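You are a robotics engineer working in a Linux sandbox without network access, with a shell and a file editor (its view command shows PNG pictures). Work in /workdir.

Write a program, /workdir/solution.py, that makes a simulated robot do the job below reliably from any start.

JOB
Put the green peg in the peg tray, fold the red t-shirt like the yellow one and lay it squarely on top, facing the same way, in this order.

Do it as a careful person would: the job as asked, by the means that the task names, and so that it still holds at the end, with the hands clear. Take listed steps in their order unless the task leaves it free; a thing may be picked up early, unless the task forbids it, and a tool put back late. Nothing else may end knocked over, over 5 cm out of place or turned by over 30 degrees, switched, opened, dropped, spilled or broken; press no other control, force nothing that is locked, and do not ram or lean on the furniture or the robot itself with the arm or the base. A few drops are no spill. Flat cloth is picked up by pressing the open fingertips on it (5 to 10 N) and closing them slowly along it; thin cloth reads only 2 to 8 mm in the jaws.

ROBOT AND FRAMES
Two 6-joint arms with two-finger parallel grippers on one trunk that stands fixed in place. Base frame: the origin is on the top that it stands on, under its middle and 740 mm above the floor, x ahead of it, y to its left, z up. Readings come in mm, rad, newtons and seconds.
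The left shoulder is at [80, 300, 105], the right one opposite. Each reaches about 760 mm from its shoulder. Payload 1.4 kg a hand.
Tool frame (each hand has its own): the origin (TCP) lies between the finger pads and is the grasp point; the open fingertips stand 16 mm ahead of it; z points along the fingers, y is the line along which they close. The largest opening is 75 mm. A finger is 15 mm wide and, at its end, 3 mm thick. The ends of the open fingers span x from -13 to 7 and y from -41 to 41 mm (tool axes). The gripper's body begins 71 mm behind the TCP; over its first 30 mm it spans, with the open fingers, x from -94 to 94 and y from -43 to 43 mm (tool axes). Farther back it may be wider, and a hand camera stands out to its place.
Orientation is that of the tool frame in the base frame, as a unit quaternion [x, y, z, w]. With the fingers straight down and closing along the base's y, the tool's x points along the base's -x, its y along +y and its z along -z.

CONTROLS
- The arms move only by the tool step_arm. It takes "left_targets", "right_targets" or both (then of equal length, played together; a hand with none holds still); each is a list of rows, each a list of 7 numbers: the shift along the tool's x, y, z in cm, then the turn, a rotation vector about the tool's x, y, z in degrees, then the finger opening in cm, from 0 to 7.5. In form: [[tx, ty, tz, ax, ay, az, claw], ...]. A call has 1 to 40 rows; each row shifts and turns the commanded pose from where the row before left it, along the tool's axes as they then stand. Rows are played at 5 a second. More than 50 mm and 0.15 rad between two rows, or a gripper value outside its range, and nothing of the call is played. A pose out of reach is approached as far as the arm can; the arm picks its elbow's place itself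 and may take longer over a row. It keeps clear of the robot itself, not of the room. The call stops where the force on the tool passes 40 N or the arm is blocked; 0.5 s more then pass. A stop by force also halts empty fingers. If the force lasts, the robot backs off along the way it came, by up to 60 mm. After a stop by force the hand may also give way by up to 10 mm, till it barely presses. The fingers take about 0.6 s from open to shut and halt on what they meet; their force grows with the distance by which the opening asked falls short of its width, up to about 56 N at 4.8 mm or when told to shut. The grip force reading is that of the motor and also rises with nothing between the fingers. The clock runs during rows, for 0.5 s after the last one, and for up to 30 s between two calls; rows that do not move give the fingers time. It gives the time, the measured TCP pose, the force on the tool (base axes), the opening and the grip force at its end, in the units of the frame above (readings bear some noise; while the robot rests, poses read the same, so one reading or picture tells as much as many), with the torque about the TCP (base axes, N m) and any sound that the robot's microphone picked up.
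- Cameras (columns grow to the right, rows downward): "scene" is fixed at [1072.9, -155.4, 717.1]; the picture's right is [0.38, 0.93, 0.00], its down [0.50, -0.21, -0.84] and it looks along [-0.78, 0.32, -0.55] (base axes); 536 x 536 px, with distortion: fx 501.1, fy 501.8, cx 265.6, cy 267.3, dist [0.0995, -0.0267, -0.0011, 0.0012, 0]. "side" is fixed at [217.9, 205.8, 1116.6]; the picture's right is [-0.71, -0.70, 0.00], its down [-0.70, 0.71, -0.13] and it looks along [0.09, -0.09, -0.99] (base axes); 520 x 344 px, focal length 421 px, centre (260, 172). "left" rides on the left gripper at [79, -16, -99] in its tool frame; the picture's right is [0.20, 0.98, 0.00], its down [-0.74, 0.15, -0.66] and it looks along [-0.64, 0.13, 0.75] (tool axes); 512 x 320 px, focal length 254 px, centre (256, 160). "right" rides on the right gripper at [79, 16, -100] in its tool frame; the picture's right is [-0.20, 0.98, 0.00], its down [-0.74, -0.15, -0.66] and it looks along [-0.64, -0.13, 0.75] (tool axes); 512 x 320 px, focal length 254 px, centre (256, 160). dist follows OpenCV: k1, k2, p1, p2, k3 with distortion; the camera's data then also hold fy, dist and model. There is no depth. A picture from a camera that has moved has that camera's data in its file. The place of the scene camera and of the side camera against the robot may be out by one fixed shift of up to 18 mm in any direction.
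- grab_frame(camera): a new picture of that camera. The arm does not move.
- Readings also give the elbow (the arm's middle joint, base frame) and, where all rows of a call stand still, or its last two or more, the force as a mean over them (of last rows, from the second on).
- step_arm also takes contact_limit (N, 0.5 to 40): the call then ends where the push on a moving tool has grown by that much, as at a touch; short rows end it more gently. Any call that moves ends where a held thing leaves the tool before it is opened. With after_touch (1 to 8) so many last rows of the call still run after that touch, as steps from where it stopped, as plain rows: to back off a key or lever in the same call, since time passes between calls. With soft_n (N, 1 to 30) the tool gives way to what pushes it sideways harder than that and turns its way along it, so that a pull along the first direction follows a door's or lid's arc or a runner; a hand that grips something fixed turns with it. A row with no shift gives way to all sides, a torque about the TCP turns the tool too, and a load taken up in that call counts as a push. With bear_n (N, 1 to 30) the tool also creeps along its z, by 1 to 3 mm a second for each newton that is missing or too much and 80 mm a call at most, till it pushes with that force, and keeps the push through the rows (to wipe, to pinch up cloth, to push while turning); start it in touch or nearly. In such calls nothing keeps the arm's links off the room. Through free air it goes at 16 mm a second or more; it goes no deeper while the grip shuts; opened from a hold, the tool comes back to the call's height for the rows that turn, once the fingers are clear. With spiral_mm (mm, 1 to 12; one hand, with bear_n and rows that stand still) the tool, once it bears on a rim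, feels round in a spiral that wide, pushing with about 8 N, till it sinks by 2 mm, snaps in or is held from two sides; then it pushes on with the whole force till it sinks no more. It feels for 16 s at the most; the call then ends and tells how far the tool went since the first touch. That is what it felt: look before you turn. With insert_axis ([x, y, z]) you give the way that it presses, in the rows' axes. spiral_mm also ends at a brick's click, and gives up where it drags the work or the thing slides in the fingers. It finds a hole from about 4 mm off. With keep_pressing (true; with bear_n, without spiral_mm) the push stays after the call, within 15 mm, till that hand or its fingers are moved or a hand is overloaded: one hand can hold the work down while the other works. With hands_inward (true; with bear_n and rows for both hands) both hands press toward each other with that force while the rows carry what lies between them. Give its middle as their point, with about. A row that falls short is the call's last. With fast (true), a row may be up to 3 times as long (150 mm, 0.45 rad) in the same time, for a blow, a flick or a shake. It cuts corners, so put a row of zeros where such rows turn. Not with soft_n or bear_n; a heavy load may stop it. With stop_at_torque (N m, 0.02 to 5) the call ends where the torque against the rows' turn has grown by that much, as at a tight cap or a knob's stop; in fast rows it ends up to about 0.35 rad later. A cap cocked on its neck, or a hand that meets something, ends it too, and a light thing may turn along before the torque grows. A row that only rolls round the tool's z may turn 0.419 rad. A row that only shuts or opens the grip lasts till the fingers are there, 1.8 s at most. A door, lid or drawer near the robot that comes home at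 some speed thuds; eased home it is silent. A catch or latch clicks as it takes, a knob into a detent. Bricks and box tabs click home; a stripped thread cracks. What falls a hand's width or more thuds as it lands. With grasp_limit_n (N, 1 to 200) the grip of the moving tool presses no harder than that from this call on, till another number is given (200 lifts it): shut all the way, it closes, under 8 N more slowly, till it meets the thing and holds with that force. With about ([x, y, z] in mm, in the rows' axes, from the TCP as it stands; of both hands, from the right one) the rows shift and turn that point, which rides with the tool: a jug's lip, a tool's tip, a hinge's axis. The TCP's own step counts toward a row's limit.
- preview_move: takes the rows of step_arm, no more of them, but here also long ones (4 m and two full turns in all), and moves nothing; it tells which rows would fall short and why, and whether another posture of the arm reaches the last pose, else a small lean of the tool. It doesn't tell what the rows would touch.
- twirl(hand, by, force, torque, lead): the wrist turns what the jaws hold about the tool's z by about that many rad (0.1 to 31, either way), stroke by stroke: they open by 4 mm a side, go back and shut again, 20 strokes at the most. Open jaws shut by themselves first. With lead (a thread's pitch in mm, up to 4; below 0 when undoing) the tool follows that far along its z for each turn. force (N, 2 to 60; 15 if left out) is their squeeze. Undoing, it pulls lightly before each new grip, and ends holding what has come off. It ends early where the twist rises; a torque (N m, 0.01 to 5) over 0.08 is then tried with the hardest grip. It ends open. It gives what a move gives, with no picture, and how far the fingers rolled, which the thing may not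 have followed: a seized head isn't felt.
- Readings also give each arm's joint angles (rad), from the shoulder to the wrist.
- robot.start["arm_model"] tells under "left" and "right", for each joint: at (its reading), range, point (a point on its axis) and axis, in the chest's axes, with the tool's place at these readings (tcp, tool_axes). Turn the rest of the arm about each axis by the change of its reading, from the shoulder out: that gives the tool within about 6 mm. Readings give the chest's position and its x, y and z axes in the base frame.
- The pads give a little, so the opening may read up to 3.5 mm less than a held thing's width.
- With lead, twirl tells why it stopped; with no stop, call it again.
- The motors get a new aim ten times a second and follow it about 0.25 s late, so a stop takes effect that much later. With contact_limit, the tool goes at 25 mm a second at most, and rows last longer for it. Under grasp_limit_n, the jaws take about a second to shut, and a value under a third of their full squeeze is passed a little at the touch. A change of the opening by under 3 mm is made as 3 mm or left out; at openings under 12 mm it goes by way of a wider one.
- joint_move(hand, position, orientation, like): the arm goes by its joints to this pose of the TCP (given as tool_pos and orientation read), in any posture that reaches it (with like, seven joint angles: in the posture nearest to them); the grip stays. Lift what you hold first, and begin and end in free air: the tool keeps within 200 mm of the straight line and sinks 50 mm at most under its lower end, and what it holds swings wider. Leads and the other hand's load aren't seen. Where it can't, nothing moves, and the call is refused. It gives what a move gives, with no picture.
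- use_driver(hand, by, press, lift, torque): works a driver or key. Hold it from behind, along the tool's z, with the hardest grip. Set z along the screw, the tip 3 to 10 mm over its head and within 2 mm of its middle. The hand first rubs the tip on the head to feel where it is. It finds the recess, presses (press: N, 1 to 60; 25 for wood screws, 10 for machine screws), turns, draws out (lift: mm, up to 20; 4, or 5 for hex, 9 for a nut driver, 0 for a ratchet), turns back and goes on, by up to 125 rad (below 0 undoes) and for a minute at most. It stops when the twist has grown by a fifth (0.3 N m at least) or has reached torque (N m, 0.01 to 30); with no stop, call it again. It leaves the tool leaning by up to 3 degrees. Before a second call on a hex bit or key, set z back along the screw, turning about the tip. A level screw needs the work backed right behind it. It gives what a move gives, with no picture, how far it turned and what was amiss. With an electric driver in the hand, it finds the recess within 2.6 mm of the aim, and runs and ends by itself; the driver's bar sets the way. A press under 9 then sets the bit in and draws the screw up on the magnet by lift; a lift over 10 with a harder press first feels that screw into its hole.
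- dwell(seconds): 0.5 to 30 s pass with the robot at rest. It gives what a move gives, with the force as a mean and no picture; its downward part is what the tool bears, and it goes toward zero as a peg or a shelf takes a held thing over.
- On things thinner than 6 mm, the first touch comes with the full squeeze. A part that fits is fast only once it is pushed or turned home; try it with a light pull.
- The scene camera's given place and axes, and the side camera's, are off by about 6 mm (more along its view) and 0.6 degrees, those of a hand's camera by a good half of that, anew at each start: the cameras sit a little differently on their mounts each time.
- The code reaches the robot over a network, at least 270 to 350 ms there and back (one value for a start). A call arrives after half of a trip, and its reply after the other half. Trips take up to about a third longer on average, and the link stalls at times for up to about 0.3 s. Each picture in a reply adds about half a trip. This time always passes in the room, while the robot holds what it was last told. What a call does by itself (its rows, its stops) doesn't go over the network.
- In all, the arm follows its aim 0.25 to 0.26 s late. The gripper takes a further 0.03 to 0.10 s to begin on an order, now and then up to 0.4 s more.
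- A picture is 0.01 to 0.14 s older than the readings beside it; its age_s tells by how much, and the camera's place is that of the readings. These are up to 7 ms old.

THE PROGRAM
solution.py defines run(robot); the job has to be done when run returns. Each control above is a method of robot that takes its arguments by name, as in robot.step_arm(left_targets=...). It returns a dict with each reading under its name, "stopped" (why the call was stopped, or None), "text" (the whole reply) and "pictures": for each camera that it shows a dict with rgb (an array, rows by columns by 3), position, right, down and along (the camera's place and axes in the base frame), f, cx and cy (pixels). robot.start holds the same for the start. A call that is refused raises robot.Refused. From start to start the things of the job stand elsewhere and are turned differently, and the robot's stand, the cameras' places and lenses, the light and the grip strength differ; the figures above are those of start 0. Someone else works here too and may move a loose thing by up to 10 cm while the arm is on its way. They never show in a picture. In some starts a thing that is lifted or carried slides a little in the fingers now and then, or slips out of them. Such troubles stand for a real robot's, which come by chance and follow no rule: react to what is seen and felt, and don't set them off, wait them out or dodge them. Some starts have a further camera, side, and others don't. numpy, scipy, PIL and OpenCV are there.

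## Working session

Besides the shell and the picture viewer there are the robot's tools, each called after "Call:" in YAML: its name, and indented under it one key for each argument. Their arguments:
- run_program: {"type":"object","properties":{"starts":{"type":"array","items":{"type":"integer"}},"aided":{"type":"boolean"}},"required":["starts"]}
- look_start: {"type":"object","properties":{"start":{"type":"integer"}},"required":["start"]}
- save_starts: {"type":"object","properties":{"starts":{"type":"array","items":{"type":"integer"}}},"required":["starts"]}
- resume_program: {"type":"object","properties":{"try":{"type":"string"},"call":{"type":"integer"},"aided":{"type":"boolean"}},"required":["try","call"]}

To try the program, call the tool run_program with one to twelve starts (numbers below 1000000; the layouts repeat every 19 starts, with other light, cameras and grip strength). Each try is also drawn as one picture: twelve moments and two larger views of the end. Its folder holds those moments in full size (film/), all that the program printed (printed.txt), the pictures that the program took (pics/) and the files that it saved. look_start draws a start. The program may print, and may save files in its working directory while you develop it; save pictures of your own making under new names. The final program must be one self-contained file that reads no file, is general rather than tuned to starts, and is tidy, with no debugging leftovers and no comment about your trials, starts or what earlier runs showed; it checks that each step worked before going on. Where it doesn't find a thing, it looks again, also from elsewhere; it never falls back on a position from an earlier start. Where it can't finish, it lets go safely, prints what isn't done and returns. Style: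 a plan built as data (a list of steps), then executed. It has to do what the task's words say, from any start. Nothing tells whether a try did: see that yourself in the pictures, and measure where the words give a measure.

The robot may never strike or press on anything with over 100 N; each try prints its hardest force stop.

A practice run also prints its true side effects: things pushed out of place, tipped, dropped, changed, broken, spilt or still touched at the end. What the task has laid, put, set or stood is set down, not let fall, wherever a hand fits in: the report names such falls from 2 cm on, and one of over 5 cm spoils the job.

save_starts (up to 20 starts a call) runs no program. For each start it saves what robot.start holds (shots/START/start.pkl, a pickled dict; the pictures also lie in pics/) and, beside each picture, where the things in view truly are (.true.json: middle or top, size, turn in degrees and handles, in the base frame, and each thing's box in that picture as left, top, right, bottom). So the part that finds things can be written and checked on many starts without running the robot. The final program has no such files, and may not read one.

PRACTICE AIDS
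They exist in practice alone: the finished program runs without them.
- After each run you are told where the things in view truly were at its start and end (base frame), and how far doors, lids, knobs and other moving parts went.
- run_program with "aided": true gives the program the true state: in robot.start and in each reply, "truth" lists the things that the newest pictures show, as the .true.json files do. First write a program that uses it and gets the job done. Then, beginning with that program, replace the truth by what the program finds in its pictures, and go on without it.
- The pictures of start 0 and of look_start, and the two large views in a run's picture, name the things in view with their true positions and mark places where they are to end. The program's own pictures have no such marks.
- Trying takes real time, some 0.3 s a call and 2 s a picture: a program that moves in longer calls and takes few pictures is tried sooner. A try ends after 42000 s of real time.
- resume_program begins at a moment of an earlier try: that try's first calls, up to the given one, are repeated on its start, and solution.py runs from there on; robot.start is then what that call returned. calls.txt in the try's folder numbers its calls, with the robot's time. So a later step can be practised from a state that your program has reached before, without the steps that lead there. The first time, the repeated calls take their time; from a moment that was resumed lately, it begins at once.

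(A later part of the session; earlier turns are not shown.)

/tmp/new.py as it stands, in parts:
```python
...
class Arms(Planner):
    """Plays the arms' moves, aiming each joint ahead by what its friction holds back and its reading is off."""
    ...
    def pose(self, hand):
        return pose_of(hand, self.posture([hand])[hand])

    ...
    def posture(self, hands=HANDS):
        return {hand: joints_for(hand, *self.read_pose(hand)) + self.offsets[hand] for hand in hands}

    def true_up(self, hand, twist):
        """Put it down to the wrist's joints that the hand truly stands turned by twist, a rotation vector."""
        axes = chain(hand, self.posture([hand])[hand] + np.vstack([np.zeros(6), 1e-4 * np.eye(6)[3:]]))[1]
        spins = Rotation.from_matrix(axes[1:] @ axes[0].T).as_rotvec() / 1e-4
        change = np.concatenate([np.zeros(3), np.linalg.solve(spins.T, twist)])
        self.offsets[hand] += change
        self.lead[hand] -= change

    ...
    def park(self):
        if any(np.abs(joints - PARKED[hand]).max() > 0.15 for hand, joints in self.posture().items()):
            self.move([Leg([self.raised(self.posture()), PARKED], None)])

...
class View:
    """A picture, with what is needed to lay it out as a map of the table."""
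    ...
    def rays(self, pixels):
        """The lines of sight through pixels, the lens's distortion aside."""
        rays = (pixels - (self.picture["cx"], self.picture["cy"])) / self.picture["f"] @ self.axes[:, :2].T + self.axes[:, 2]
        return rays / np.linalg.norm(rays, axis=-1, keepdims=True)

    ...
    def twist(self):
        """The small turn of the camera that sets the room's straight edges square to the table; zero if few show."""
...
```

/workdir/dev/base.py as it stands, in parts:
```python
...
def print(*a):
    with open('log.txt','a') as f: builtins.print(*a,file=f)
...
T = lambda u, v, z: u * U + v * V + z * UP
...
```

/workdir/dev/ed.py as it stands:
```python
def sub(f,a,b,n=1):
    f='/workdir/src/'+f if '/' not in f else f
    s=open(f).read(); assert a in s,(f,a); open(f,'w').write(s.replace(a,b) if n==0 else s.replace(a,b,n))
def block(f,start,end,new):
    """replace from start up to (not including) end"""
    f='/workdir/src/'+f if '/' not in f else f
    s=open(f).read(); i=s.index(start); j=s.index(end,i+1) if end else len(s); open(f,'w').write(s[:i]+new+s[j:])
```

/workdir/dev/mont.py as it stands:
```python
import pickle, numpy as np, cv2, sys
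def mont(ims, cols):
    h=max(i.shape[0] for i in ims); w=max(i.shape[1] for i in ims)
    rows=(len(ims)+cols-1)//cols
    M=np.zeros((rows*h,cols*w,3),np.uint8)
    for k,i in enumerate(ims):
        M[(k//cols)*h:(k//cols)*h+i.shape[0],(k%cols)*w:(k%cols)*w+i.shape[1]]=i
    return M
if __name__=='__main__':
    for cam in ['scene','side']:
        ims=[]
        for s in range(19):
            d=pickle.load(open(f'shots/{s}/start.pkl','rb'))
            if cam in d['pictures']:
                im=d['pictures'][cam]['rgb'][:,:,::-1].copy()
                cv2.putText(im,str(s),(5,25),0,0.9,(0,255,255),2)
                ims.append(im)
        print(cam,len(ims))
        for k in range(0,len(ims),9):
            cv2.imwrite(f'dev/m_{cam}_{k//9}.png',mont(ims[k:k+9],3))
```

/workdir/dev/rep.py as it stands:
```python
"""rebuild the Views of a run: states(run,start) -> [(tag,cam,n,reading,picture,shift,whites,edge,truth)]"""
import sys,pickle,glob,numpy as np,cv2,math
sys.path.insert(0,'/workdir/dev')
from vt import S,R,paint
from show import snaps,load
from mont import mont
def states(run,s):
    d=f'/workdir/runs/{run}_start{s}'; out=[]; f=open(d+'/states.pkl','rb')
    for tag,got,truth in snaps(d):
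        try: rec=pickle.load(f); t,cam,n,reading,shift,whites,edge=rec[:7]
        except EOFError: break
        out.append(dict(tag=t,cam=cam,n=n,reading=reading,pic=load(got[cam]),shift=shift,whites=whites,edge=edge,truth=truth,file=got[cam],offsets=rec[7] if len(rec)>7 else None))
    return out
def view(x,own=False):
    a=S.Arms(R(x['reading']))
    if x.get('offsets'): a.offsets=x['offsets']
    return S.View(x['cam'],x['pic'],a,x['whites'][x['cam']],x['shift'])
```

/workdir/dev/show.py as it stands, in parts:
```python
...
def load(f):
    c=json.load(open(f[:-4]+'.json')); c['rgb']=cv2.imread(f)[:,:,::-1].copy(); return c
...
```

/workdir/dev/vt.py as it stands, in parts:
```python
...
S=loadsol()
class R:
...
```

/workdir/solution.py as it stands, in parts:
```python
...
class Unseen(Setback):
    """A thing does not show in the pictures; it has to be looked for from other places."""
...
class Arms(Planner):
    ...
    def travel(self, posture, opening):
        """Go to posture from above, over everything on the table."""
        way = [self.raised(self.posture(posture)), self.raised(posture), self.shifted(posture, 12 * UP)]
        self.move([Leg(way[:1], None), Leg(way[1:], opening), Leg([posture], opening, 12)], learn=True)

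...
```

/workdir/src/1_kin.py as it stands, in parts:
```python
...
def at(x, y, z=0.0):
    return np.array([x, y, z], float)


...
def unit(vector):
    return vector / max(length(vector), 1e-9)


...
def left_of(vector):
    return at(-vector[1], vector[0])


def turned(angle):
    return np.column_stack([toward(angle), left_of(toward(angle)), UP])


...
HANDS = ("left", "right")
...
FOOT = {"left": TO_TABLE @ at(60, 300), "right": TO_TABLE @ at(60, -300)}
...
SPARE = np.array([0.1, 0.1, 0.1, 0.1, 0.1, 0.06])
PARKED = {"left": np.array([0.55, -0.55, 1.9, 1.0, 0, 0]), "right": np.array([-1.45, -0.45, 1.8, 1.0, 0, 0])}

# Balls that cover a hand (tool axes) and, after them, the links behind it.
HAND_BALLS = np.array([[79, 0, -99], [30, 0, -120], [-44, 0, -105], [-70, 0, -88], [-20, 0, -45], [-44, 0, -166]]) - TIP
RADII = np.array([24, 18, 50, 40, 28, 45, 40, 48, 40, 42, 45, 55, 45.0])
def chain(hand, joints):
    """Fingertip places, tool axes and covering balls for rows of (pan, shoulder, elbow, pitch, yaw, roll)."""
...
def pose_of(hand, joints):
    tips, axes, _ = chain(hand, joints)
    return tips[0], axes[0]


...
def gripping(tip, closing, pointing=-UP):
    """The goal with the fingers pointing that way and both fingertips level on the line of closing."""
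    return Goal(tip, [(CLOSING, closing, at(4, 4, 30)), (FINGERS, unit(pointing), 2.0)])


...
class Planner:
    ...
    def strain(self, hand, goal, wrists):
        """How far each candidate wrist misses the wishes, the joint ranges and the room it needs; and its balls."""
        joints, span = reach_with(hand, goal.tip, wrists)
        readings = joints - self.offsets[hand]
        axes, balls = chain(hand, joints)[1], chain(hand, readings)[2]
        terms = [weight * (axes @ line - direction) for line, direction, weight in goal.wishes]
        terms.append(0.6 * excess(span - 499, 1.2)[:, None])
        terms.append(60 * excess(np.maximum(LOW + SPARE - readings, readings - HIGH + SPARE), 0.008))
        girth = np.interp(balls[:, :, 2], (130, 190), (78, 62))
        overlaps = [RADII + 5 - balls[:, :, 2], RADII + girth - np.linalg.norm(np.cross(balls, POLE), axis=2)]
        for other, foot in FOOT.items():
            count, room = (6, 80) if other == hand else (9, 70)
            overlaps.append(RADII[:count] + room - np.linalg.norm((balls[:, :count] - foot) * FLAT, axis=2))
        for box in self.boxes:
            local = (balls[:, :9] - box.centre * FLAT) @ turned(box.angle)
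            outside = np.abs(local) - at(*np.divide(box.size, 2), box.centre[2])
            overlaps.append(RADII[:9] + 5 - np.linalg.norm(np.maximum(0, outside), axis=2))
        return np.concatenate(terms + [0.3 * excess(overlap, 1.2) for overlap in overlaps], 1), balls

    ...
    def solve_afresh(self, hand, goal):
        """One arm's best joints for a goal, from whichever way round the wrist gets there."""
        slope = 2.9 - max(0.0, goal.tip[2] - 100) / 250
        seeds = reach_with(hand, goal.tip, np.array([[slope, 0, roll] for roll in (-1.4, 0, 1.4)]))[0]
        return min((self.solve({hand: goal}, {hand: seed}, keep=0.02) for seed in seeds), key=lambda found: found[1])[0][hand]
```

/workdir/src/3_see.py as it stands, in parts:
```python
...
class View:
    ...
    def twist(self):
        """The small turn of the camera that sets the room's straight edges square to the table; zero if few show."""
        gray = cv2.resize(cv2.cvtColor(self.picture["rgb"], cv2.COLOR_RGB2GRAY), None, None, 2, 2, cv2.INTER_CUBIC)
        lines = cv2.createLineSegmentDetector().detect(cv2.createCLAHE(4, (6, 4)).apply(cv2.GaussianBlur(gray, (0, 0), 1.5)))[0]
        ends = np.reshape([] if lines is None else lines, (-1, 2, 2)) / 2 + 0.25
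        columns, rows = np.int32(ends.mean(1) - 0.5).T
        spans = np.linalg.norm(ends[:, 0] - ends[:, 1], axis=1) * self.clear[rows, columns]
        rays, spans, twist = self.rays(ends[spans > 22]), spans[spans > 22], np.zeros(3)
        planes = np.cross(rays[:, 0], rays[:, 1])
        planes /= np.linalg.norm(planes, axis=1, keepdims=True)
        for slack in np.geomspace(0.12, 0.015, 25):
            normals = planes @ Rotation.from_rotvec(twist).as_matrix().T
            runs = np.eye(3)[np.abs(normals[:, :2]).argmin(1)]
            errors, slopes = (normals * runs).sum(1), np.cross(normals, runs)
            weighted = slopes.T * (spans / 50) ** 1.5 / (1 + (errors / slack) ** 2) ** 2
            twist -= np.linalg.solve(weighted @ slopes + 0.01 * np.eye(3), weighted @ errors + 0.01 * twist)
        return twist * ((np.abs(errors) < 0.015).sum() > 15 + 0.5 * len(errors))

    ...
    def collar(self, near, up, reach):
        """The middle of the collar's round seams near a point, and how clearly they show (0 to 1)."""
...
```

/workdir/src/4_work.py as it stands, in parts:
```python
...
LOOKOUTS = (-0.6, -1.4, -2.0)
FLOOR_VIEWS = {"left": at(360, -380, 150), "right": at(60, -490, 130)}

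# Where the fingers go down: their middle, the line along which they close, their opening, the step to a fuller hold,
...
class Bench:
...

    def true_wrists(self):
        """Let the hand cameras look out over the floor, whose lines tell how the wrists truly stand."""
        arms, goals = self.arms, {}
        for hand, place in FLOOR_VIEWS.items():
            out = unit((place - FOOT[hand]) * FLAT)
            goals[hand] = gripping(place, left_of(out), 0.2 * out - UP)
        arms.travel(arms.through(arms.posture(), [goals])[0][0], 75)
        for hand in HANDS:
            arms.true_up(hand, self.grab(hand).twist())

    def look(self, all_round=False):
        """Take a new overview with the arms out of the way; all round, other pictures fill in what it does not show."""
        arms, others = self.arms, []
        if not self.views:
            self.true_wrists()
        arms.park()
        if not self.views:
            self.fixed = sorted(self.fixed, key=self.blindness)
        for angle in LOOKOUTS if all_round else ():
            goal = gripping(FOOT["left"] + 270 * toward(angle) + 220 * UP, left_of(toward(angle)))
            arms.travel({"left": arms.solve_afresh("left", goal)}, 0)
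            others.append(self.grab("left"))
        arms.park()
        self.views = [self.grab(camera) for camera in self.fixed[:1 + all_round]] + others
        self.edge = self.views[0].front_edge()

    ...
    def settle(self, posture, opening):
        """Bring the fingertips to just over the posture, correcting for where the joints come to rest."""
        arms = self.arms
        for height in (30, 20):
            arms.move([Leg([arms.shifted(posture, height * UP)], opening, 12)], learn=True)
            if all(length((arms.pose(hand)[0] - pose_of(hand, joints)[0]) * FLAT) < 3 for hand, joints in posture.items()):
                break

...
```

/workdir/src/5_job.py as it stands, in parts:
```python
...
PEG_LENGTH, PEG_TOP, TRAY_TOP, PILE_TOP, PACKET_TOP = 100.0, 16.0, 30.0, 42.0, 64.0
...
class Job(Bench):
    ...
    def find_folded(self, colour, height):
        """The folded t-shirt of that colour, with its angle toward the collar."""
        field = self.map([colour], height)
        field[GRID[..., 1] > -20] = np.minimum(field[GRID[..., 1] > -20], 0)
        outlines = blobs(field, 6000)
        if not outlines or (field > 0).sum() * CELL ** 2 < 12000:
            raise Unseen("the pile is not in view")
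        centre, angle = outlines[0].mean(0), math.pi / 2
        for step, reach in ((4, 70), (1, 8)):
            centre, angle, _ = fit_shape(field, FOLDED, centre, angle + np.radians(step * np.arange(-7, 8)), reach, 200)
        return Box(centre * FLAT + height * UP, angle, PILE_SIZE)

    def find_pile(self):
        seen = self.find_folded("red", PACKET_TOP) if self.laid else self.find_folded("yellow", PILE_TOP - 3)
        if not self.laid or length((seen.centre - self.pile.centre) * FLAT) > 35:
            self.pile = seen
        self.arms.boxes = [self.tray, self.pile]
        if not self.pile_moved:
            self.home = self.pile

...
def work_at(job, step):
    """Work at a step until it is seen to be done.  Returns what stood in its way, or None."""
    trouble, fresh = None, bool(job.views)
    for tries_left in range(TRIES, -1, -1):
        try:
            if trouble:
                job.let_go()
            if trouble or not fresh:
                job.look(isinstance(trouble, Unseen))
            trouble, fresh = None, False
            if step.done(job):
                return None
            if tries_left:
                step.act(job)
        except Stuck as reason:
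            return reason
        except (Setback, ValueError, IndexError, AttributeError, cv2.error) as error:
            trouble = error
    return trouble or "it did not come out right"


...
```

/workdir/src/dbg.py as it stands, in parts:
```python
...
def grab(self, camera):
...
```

View /workdir/dev/o.png

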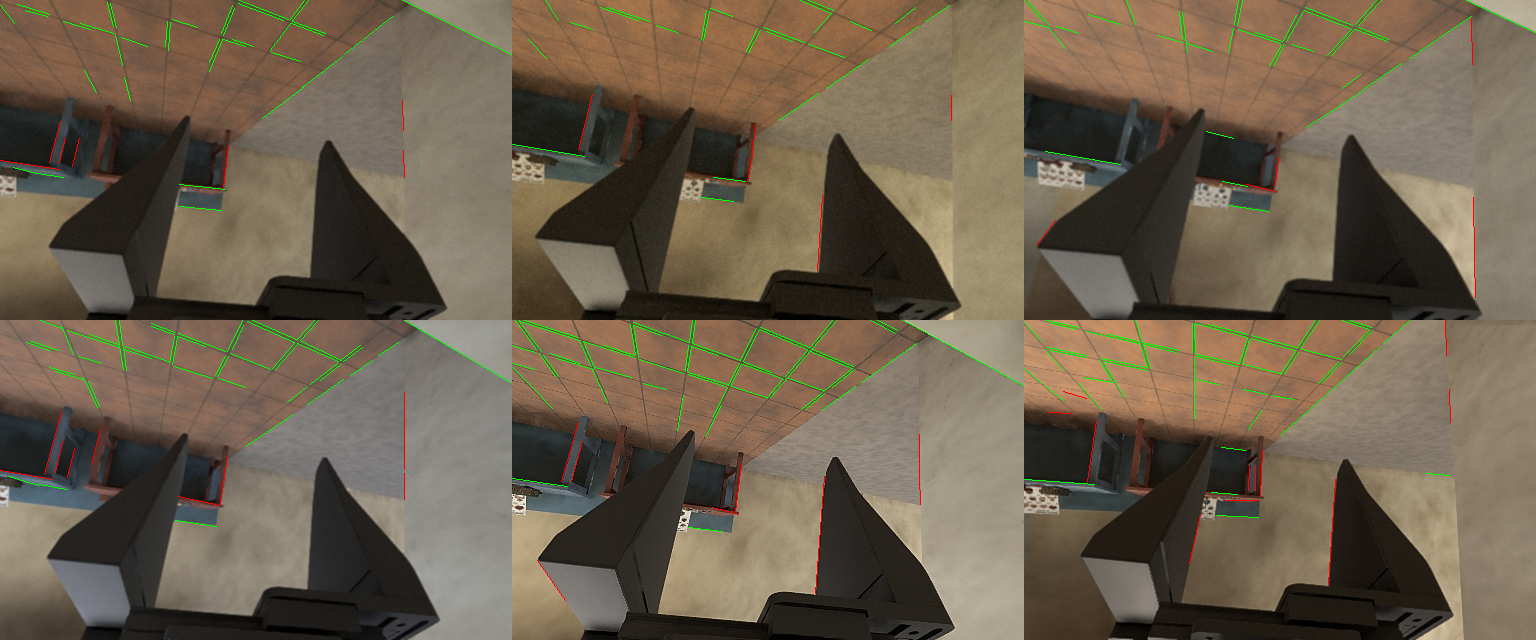

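```bash
cd /workdir; cat > /tmp/v.py <<'EOF'
import sys; sys.path.insert(0,'/workdir/dev')
from rep import *
np.set_printoptions(precision=0,suppress=True)
d=pickle.load(open('/workdir/shots/0/start.pkl','rb')); a=S.Arms(R(d)); v=S.View('left',d['pictures']['left'],a)
t0,A0=a.pose('left'); cp=A0.T@(v.position-t0); ca=A0.T@v.axes
px=np.dstack(np.indices((320,512))[::-1,4::8,4::8]); rays=(v.rays(px)@A0)[v.clear[4::8,4::8]>0]
res=[]
for u in (255,330):
 for vv in (-380,-420,-460):
  for z in (70,120):
   for roll in (-1.7,-1.4,-1.0,0,1.0,1.4,1.7):
    place=S.at(u,vv,z); out=S.unit((place-S.FOOT['left'])*S.FLAT)
    q=a.solve_afresh('left',S.gripping(place,S.turned(roll)@S.left_of(out),0.6*out-S.UP)); t,A=S.pose_of('left',q)
    c=t+A@cp; r=rays@A.T; down=r[:,2]<-0.45
    hit=c+r*(c[2]/np.maximum(1e-3,-r[:,2]))[:,None]
    res.append(((down&(hit[:,1]<-382)).mean().round(2),u,vv,z,roll,np.degrees(q[3:]),t-place))
for r in sorted(res,key=lambda r:-r[0])[:14]: print(*r)
print([r[0] for r in res if r[4]==0])
EOF
python3 /tmp/v.py; grep -h "meet the robot\|out of reach" runs/0[12][0-9]_*/log.txt | grep -v SETB | cut -c1-230 | tail -30
```

```text
0.72 255 -420 70 -1.7 [ 57.  47. 113.] [ 0. -0. -0.]
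0.7 255 -420 120 -1.7 [ 56.  57. 114.] [-0. -0.  0.]
0.7 330 -420 70 -1.7 [ 55.  49. 114.] [0. 0. 0.]
0.67 330 -420 70 1.7 [  55.  -49. -114.] [0. 0. 0.]
0.67 330 -420 120 1.7 [  53.  -62. -115.] [-0.  0. -0.]
0.65 330 -420 120 -1.7 [ 53.  62. 115.] [ 0.  0. -0.]
0.63 255 -420 70 1.7 [  57.  -47. -113.] [ 0. -0. -0.]
0.63 255 -420 120 1.7 [  56.  -57. -114.] [ 0. -0. -0.]
0.59 330 -380 120 -1.7 [ 69.  45. 107.] [ 0. -0. -0.]
0.57 255 -380 70 -1.7 [ 70.  38. 103.] [-0. -0. -0.]
0.57 330 -380 70 -1.7 [ 69.  39. 104.] [ 0.  0. -0.]
0.52 330 -380 120 1.7 [  69.  -45. -107.] [-0.  0.  0.]
0.49 330 -380 70 1.7 [  69.  -39. -104.] [ 0. -0. -0.]
0.47 255 -380 70 1.7 [  70.  -38. -103.] [-0.  0.  0.]
[np.float64(0.31), np.float64(0.44), np.float64(0.38), np.float64(0.3), np.float64(0.22), np.float64(0.13), np.float64(0.29), np.float64(0.38), np.float64(0.33), np.float64(0.28), np.float64(0.2), np.float64(0.11)]
[53.8s real 657] open_heap rows 6  ["right hand out of reach, approached as far as the arm can: row 2 (row 2: the arm would meet the robot's body; short by 12.0 mm and 0.052 rad)"]
[252.0s real 3156] fold_half rows 21  ['left hand out of reach, approached as far as the arm can: row 9 (row 9: the arm would meet the other arm; short by 8.0 mm and 0.052 rad)']
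[253.6s real 3176] fold_half rows 4  ['right hand out of reach, approached as far as the arm can: row 1 (row 1: the arm would meet the other arm; short by 5.0 mm and 0.087 rad)']
[194.9s real 2766] fold_half rows 25  ['right hand out of reach, approached as far as the arm can: row 9 (row 9: the arm would meet the other arm; short by 9.0 mm and 0.052 rad)', 'the left forearm leant on something, up to 6 N']
[281.5s real 4468] return_pile rows 12 stopped in row 6 (left hand): the arm was blocked; the commanded pose is now the measured one ['left hand out of reach, approached as far as the arm can: row 5 (row 5: the arm is stretched; s
[109.4s real 1628] spread rows 9  ["right hand out of reach, approached as far as the arm can: row 4 (row 4: the arm would meet the robot's body; short by 4.0 mm and 0.017 rad)"]
[130.8s real 1889] spread rows 11  ["right hand out of reach, approached as far as the arm can: row 5 (row 5: the arm would meet the robot's body; short by 8.0 mm and 0.017 rad)"]
[152.2s real 2080] spread rows 11  ["right hand out of reach, approached as far as the arm can: row 4 (row 4: the arm would meet the robot's body; short by 7.0 mm and 0.017 rad)"]
[123.3s real 1705] spread rows 9  ["right hand out of reach, approached as far as the arm can: row 4 (row 4: the arm would meet the robot's body; short by 13.0 mm and 0.052 rad)"]
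[142.9s real 1910] spread rows 9  ["right hand out of reach, approached as far as the arm can: row 2 (row 2: the arm would meet the robot's body; short by 8.0 mm and 0.017 rad)"]
[163.2s real 2051] spread rows 9  ["right hand out of reach, approached as far as the arm can: row 5 (row 5: the arm would meet the robot's body; short by 8.0 mm and 0.035 rad)"]
[20.6s real 42] put_peg rows 4  ["left hand out of reach, approached as far as the arm can: row 4 (row 4: the arm would meet the robot's body; short by 6.0 mm and 0.105 rad)"]
[21.7s real 44] put_peg rows 6  ["left hand out of reach, approached as far as the arm can: row 1 (row 1: the arm would meet the robot's body; short by 6.0 mm and 0.017 rad)"]
[23.3s real 47] put_peg rows 6  ['left hand out of reach, approached as far as the arm can: row 4 (row 4: the arm would meet the other arm; short by 4.0 mm and 0.0 rad)']
[24.9s real 50] put_peg rows 6  ['left hand out of reach, approached as far as the arm can: row 4 (row 4: the arm would meet the other arm; short by 28.0 mm and 0.035 rad)']
[26.3s real 61] put_peg rows 5  ["left hand out of reach, approached as far as the arm can: row 3 (row 3: the arm would meet the robot's body; short by 5.0 mm and 0.017 rad)"]
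[50.0s real 122] put_peg rows 6  ["left hand out of reach, approached as far as the arm can: row 3 (row 3: the arm would meet the robot's body; short by 4.0 mm and 0.0 rad)"]
```

```bash
cd /workdir; cat > /tmp/v.py <<'EOF'
import sys; sys.path.insert(0,'/workdir/dev')
from rep import *
np.set_printoptions(precision=0,suppress=True,linewidth=200)
def show(name,h,q):
    t,A,b=S.chain(h,q); b=b[0]; o=[x for x in S.HANDS if x!=h][0]
    print(name,'tip',t[0],'q',np.degrees(q),'x',100*A[0][:,0]); print('   pole',np.linalg.norm(np.cross(b,S.POLE),axis=1)-S.RADII); print('   foot',np.linalg.norm((b-S.FOOT[o])*S.FLAT,axis=1)-S.RADII); print('   z   ',b[:,2])
for run,s in (('025',1),('022',134),('021',115),('025',10),('020',105),('025',16)):
    st=states(run,s); xs=[x for x in st if x['cam']=='left' and x['tag']=='put_peg']
    for x in xs:
        q=S.Arms(R(x['reading'])).posture()['left']; t=S.pose_of('left',q)[0]
        if t[2]<50: show(f'{run} {s}','left',q)
EOF
python3 /tmp/v.py; grep -n "body" -B3 runs/02[0-2]*/log.txt | grep -A3 put_peg | cut -c1-260 | head -20; sed -n 1,25p runs/025_start1/calls.txt | cut -c1-200
```

```text
025 1 tip [   3. -282.   27.] q [-125.   55.   45.   77.    5.  107.] x [ 61. -79.  10.]
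   pole [340. 305. 211. 200. 246. 222. 273. 230. 266. 178. 137. 125. 171.]
   foot [209. 174.  95.  93. 132.  98.  72.  99.  84. 173. 246. 316. 430.]
   z    [150. 166. 143. 124.  86. 204. 208. 278. 280. 272. 265. 258. 182.]
025 1 tip [  -6. -284.   32.] q [-125.   54.   44.   77.    4.  115.] x [ 50. -86.  10.]
   pole [345. 309. 210. 197. 247. 221. 272. 229. 264. 176. 136. 124. 171.]
   foot [197. 165.  92.  94. 126.  97.  70.  98.  83. 173. 247. 317. 430.]
   z    [154. 171. 148. 129.  91. 209. 213. 283. 286. 276. 268. 260. 183.]
025 1 tip [  -7. -282.   22.] q [-126.   55.   45.   77.    4.  115.] x [ 50. -86.   8.]
   pole [343. 307. 209. 196. 245. 220. 271. 228. 264. 175. 135. 123. 170.]
   foot [196. 164.  91.  93. 125.  96.  69.  96.  81. 171. 245. 315. 429.]
   z    [143. 160. 139. 120.  81. 200. 203. 274. 276. 268. 263. 257. 181.]
022 134 tip [   5. -283.   26.] q [-125.   55.   44.   77.    6.  106.] x [ 62. -77.  12.]
   pole [338. 304. 211. 201. 246. 221. 272. 229. 265. 176. 136. 123. 170.]
   foot [209. 174.  93.  92. 133.  96.  69.  96.  81. 171. 245. 314. 429.]
   z    [150. 165. 142. 122.  85. 202. 206. 276. 278. 270. 263. 257. 181.]
021 115 tip [   3. -289.   30.] q [-125.   54.   45.   76.    6.  108.] x [ 60. -79.  13.]
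   pole [344. 309. 215. 204. 252. 223. 275. 230. 266. 178. 137. 125. 171.]
   foot [209. 174.  94.  92. 133.  97.  72.  99.  84. 173. 246. 316. 430.]
   z    [155. 169. 145. 124.  88. 205. 210. 279. 282. 272. 265. 258. 182.]
025 10 tip [ -16. -291.   27.] q [-118.   53.   46.   62.  -15.   40.] x [ 87.  30. -40.]
   pole [261. 276. 261. 280. 271. 271. 322. 266. 302. 215. 173. 153. 184.]
   foot [243. 214. 116. 100. 137. 142. 135. 148. 143. 204. 267. 329. 436.]
   z    [100. 139. 154. 149.  90. 210. 228. 281. 292. 275. 269. 262. 184.]
020 105 tip [ -13. -294.   21.] q [-117.   55.   44.   63.  -16.   41.] x [ 87.  31. -40.]
   pole [265. 280. 265. 284. 274. 276. 327. 272. 308. 220. 177. 154. 183.]
   foot [247. 218. 120. 105. 141. 146. 141. 152. 148. 205. 265. 326. 434.]
   z    [ 94. 133. 149. 143.  84. 205. 221. 275. 286. 269. 262. 256. 180.]
020 105 tip [ -70. -273.   21.] q [-121.   45.   68.   39.  -25.   39.] x [ 78.  19. -60.]
   pole [231. 248. 234. 255. 252. 241. 290. 226. 260. 185. 158. 156. 191.]
   foot [207. 187.  89.  69.  95. 129. 114. 147. 137. 215. 283. 349. 447.]
   z    [ 63. 110. 142. 144.  80. 191. 217. 256. 273. 268. 281. 293. 199.]
020 105 tip [ -23. -287.   26.] q [-118.   55.   44.   65.  -19.   49.] x [ 89.  16. -42.]
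   pole [273. 284. 258. 273. 268. 272. 323. 269. 304. 217. 174. 152. 183.]
   foot [244. 215. 112.  94. 132. 142. 135. 147. 142. 202. 263. 325. 434.]
   z    [ 96. 136. 153. 148.  88. 208. 224. 280. 289. 272. 264. 257. 181.]
025 16 tip [  56. -274.   16.] q [-110.   47.   60.   72.    1. -112.] x [-100.   -3.   -1.]
   pole [270. 280. 261. 276. 263. 279. 326. 294. 328. 249. 211. 191. 206.]
   foot [120. 174. 216. 252. 215. 220. 215. 218. 218. 260. 310. 363. 452.]
   z    [130. 152. 137. 121.  77. 198. 200. 273. 273. 277. 282. 286. 196.]
025 16 tip [  69. -273.   22.] q [-108.   45.   62.   72.    1. -110.] x [-100.   -3.   -0.]
   pole [270. 283. 267. 283. 268. 286. 332. 300. 334. 256. 218. 198. 210.]
   foot [133. 187. 229. 265. 228. 234. 229. 231. 232. 271. 319. 370. 456.]
   z    [137. 158. 143. 126.  83. 204. 206. 278. 279. 283. 287. 291. 198.]
runs/020_start105/log.txt-21-[18.5s real 38] put_peg rows 1  
runs/020_start105/log.txt-22-     left at [ -70.  -272.7   20.9] err [-2.   1.3 -3.1] jerr [-0.1  0.2  0.4 -0.6 -0.6 -0.2] tilt 37 open 52.1 F [ 3.5 -7.7 -0.3]
runs/020_start105/log.txt-23-   again ['green'] (array([-50.,  -8.,   0.]), 12)
runs/020_start105/log.txt:24:[20.6s real 42] put_peg rows 4  ["left hand out of reach, approached as far as the arm can: row 4 (row 4: the arm would meet the robot's body; short by 6.0 mm and 0.105 rad)"]
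runs/020_start105/log.txt-25-     left at [-106.  -280.3   29.7] err [12.   1.7 -4.3] jerr [-0.5 -3.2  4.3 -0.6  6.2 -2.4] tilt 52 open 52.1 F [-4.4  9.1 -1.3]
runs/020_start105/log.txt-26-   SETBACK act a pose was out of reach
runs/020_start105/log.txt:27:[21.7s real 44] put_peg rows 6  ["left hand out of reach, approached as far as the arm can: row 1 (row 1: the arm would meet the robot's body; short by 6.0 mm and 0.017 rad)"]
1 3.6 s step_arm
2 4.0 s grab_frame
3 4.6 s grab_frame
4 9.7 s step_arm
5 10.1 s grab_frame
6 10.6 s grab_frame
7 11.2 s grab_frame
8 20.2 s step_arm
9 20.6 s grab_frame
10 22.5 s step_arm
11 24.2 s step_arm
12 24.5 s grab_frame
13 26.3 s step_arm
14 28.6 s step_arm
15 36.2 s step_arm
16 36.6 s grab_frame
17 45.6 s step_arm
18 46.0 s grab_frame
19 47.9 s step_arm
20 48.3 s grab_frame
21 50.0 s step_arm
22 52.4 s step_arm
23 60.1 s step_arm
24 60.5 s grab_frame
25 69.5 s step_arm
```

View /workdir/runs/025_start1/film.png

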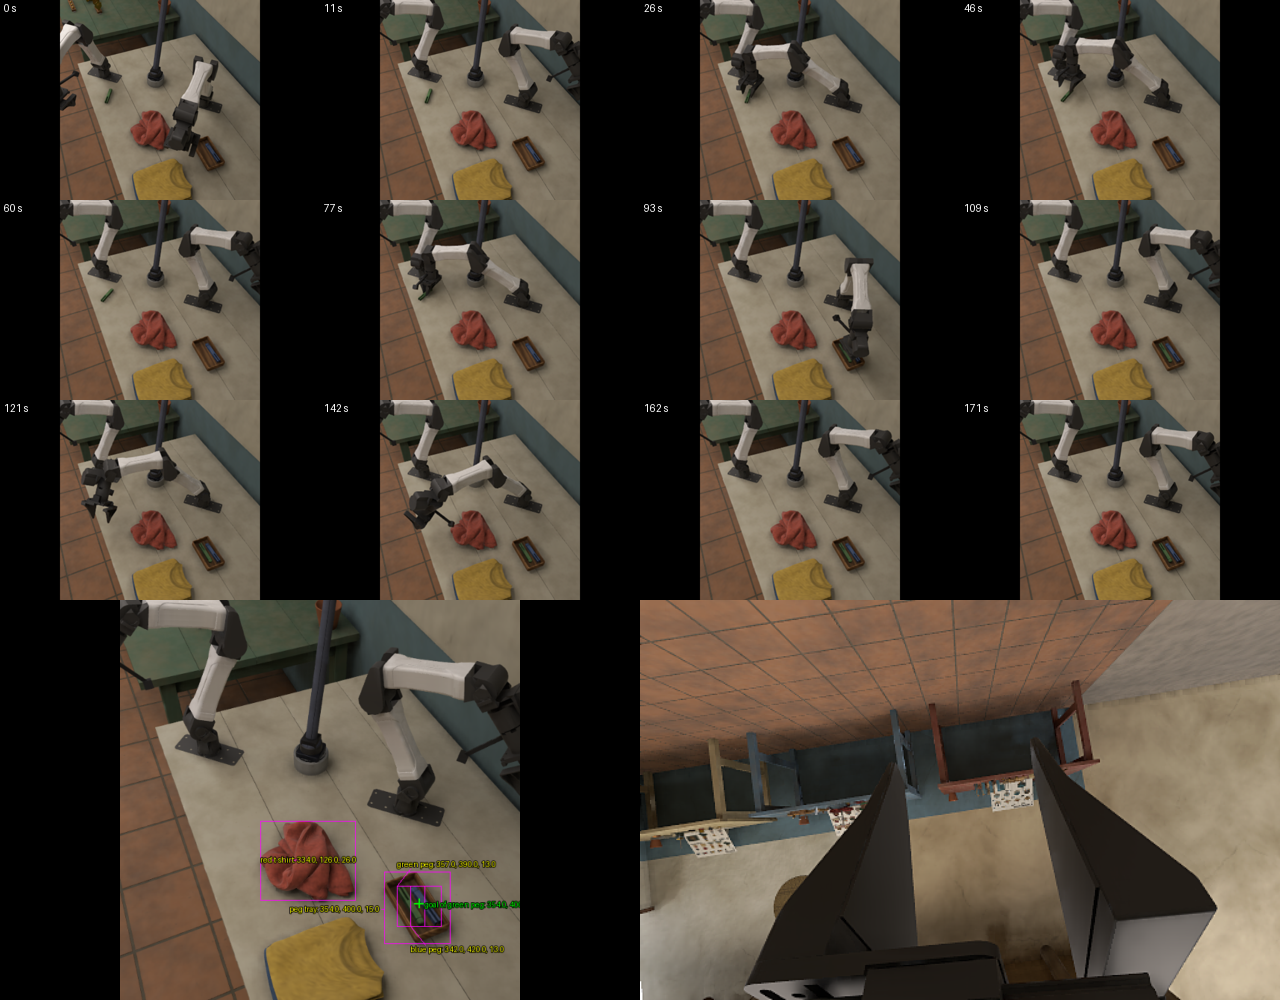

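```bash
cd /workdir; cat > /tmp/e5.py <<'EOF'
import sys; sys.path.insert(0,'/workdir/dev')
from ed import *
sub('1_kin.py','count, room = (6, 80) if other == hand else (9, 70)\n            overlaps.append(RADII[:count] + room -','count = 6 if other == hand else 9\n            overlaps.append(RADII[:count] + 82 -')
sub('3_see.py','> 15 + 0.5 * len(errors))','> 10 + 0.5 * len(errors))')
sub('4_work.py','FLOOR_VIEWS = {"left": at(360, -380, 150), "right": at(60, -490, 130)}\n','')
block('4_work.py','        arms, goals = self.arms, {}\n        for hand, place in FLOOR_VIEWS','        for hand in HANDS:\n            arms.true_up','''        arms = self.arms
        goals = {"left": gripping(at(280, -410, 105), -INWARD - 0.3 * UP, -UP - 0.7 * INWARD),
                 "right": gripping(at(30, -510, 125), at(0.8, 0.6))}
        arms.travel({hand: arms.solve_afresh(hand, goal) for hand, goal in goals.items()}, 75)
''')
sub('5_job.py','''        seen = self.find_folded("red", PACKET_TOP) if self.laid else self.find_folded("yellow", PILE_TOP - 3)
''','''        seen = self.laid and self.find_folded("red", PACKET_TOP) or self.find_folded("yellow", PILE_TOP - 3)
        if not seen:
            raise Unseen("the pile is not in view")
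''')
sub('5_job.py','''            raise Unseen("the pile is not in view")
        centre, angle''','''            return None
        centre, angle''')
sub('5_job.py','"""The folded t-shirt of that colour, with its angle toward the collar."""','"""The folded t-shirt of that colour, with its angle toward the collar, or None."""')
EOF
python3 /tmp/e5.py; src/mk.sh src/dbg.py dev/r21.py
cat > /tmp/v.py <<'EOF'
import sys; sys.path.insert(0,'/workdir/dev')
from rep import *
from solution import *
EOF
cat > /tmp/v.py <<'EOF'
import sys; sys.path.insert(0,'/workdir/dev')
from rep import *
at,UP,INWARD=S.at,S.UP,S.INWARD
np.set_printoptions(precision=0,suppress=True)
d=pickle.load(open('/workdir/shots/0/start.pkl','rb')); a=S.Arms(R(d)); v=S.View('left',d['pictures']['left'],a)
t0,A0=a.pose('left'); cp=A0.T@(v.position-t0)
px=np.dstack(np.indices((320,512))[::-1,4::8,4::8]); rays=(v.rays(px)@A0)[v.clear[4::8,4::8]>0]
for h,g in (('left',S.gripping(at(280, -410, 105), -INWARD - 0.3 * UP, -UP - 0.7 * INWARD)),('left',S.gripping(at(280, -410, 105), -INWARD + 0.5 * UP, -UP - 0.7 * INWARD)),('left',S.gripping(at(280, -410, 105), -INWARD + 0.7 * UP, -UP - 0.7 * INWARD)),('left',S.gripping(at(280, -420, 105), -INWARD )),('left',S.gripping(at(280, -420, 105), at(-0.3,-1,0.6) )),('right',S.gripping(at(30, -510, 125), at(0.8, 0.6)))):
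    q=a.solve_afresh(h,g); t,A=S.pose_of(h,q); c=t+A@cp; r=rays@A.T; hit=c+r*(c[2]/np.maximum(1e-3,-r[:,2]))[:,None]
    print(h,np.degrees(q),t,((r[:,2]<-0.45)&(hit[:,1]<-382)).mean().round(2),'cam',c)
EOF
python3 /tmp/v.py
```

```text
left [-70.  61.  45.  35. -82.  34.] [ 280. -410.  105.] 0.0 cam [ 373. -320.   45.]
left [-92.  43.  53.  53.   1.  88.] [ 280. -410.  105.] 0.4 cam [ 362. -338.  196.]
left [-92.  30.  83.  22.   1.  89.] [ 280. -410.  105.] 0.29 cam [ 362. -318.  176.]
left [-104.   59.   44.   57.   53.  114.] [ 280. -420.  105.] 0.71 cam [ 246. -381.  238.]
left [-88.  37.  67.  41. -11. 105.] [ 280. -420.  105.] 0.36 cam [ 382. -364.  188.]
right [-52.  19.  78.  81.  -0.   1.] [  30. -510.  125.] 0.79 cam [ -35. -452.  238.]
```

```bash
cd /workdir; cat >> /tmp/v.py <<'EOF'
print()
for q in ([-1.7,0.95,0.8,1.1,0.6,1.7],[-1.7,1.0,0.7,1.2,0.6,1.7],[-1.65,1.0,0.65,1.2,0.4,1.6],[-1.7,1.05,0.65,1.1,0.6,1.8],[-1.7,1.0,0.75,1.05,0.7,1.8],[-1.65,1.0,0.7,1.1,0.5,1.8]):
    q=np.array(q); h='left'; t,A=S.pose_of(h,q); c=t+A@cp; r=rays@A.T; hit=c+r*(c[2]/np.maximum(1e-3,-r[:,2]))[:,None]
    print(h,np.degrees(q),t,((r[:,2]<-0.45)&(hit[:,1]<-382)).mean().round(2),'cam',c)
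print(S.pose_of('right',np.array([-0.9,0.35,1.35,1.35,0,0]))[0])
EOF
python3 /tmp/v.py | tail -7
```

```text
left [-97.  54.  46.  63.  34.  97.] [ 319. -393.   82.] 0.58 cam [ 330. -347.  217.]
left [-97.  57.  40.  69.  34.  97.] [ 320. -389.   81.] 0.6 cam [ 329. -350.  218.]
left [-95.  57.  37.  69.  23.  92.] [ 319. -394.   72.] 0.53 cam [ 355. -343.  200.]
left [-97.  60.  37.  63.  34. 103.] [ 315. -419.   77.] 0.66 cam [ 326. -374.  212.]
left [-97.  57.  43.  60.  40. 103.] [ 328. -410.   89.] 0.65 cam [ 325. -363.  224.]
left [-95.  57.  40.  63.  29. 103.] [ 331. -412.   76.] 0.61 cam [ 354. -368.  210.]
[  44. -524.  122.]
```

```bash
cd /workdir; cat > /tmp/e6.py <<'EOF'
import sys; sys.path.insert(0,'/workdir/dev')
from ed import *
block('4_work.py','    def true_wrists(self):','    def look(self','')
sub('4_work.py','''        """Take a new overview with the arms out of the way; all round, other pictures fill in what it does not show."""
        arms, others = self.arms, []
        if not self.views:
            self.true_wrists()
        arms.park()
        if not self.views:
            self.fixed = sorted(self.fixed, key=self.blindness)
''','''        """Take a new overview with the arms out of the way; all round, other pictures fill in what it does not show."""
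        arms, others = self.arms, []
        if not self.views:
            self.get_bearings()
        arms.park()
''')
sub('4_work.py','''    def look(self''','''    def get_bearings(self):
        """Tell from the floor's lines how the wrists truly stand, and choose the fixed camera for the overview."""
        self.arms.travel(OVER_FLOOR, 75)
        for hand in HANDS:
            self.arms.true_up(hand, self.grab(hand).twist())
        self.arms.park()
        self.fixed = sorted(self.fixed, key=self.blindness)

    def look(self''')
sub('1_kin.py','''1.8, 1.0, 0, 0])}
''','''1.8, 1.0, 0, 0])}
OVER_FLOOR = {"left": np.array([-1.7, 0.98, 0.75, 1.05, 0.7, 1.8]), "right": np.array([-0.9, 0.35, 1.35, 1.35, 0, 0])}
''')
EOF
python3 /tmp/e6.py; src/mk.sh src/dbg.py dev/r21.py;  python3 dev/fake2.py $(seq 0 18) > /tmp/o.txt; grep "WARN\|SETB\|SHORT\|Not done\|STANCE [^slf]\|Error" /tmp/o.txt | cut -c1-220; grep -c Done /tmp/o.txt; python3 dev/fake2.py -v 1 | head -30 | cut -c1-200
```

```text
   STANCE put_peg left [   6. -282.    4.] tilt 26 off 13 slant -0.7
WARN open_heap OWN right [  19.3 -273.7  118.9]
19
Done.
start 1 cpu 5.8 clock 204.8
VARIANT 1 {'length': 219, 'line': 87, 'apex': 137, 'high': 164, 'skew': 8, 'end': 65, 'taut': 8, 'inset': 18, 'drift': 25, 'half': 2.9, 'lay': (3.2, 4.3), 'stretch': 12} ['side', 'scene']
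[5.7s real 0] put_peg rows 24
     left at [ 329.4 -407.1   92.4] err [ 1.   3.3 -7.8] jerr [ 0.5  0.5 -0.7  1.6 -2.  -1.3] tilt 42 open 75.0 F [-0.5  0.5 -1. ]
     right at [  41.  -536.2  123.3] err [ -3.  -12.4   1.3] jerr [-0.5 -1.1  1.1 -2.8 -2.  -1.3] tilt 8 open 75.0 F [-0.8  0.1  0.3]
   wrist left [0. 0. 0.]
   wrist right [-3.2  0.7  1. ]
[12.1s real 0] put_peg rows 28
     left at [484.7 305.4 238.1] err [ 7.3 -1.   5.1] jerr [ 0.5 -1.1  1.1 -2.8 -2.  -0.5] tilt 48 open 75.0 F [-0.5  0.5 -1. ]
     right at [-130.2 -538.1  251.2] err [ 5.2 -1.   5.5] jerr [-0.5 -1.1  0.6 -1.5  2.   1.3] tilt 47 open 75.0 F [-0.8  0.1  0.3]
   truth [[337, -132, 1], [272, -149, 1], [232, -161, 5], [414, -103, 1]] neck [214, -118, 1] open 0.24 top 73.0
   box ('brown', 'blue', 'green') Box(centre=array([532.,  32.,  30.]), angle=np.float64(0.0), size=(150.0, 86.0))
   pile [ 598. -226.   39.] 86 true [([592, -218, 31], 86.0), ([593, -221, 10], 83.0)]
   done? put_peg False
== put_peg call 5
   box ['green'] Box(centre=array([   6., -282.,   12.]), angle=np.float64(-0.584685965208373), size=(101.95388793945312, 19.345670700073242))
   STANCE put_peg left [   6. -282.    4.] tilt 26 off 13 slant -0.7
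[18.4s real 1] put_peg rows 27
     left at [  -6.8 -271.5   64.1] err [-1.2  2.7 -1.9] jerr [ 0.4  0.2 -0.3  0.6 -2.  -0.5] tilt 24 open 70.0 F [-0.5  0.5 -1. ]
   again ['green'] (array([0., 0., 0.]), 2)
[20.0s real 1] put_peg rows 4
     left at [   6.9 -291.9   31.1] err [ 0.9 -9.9 -2.9] jerr [ 0.   0.1  1.1 -2.8  2.  -0.2] tilt 30 open 52.0 F [-0.5  0.5 -1. ]
[21.2s real 1] put_peg rows 2
     left at [   4.1 -280.6   23.6] err [-1.9  1.4 -0.4] jerr [ 0.4  0.  -0.3  0.3 -2.  -0.1] tilt 25 open 52.0 F [-0.5  0.5 -1. ]
   again ['green'] (array([0., 0., 0.]), 0)
[22.9s real 1] put_peg rows 4
     left at [   4.2 -282.     5.6] err [-1.8  0.   1.6] jerr [-0.5  0.  -0.3  0.1  0.8 -0.1] tilt 27 open 16 F [-0.5  0.5 -1. ]
[27.5s real 1] put_peg rows 19
     left at [513.6 -31.5 105.5] err [ 6.6 -3.5  0.5] jerr [ 0.4 -1.1  1.1 -2.8 -0.8  1.3] tilt 3 open 16 F [-0.5  0.5 -1. ]
```

```bash
cd /workdir; cp -r src dev/src_026
```

```text
(no output)
```

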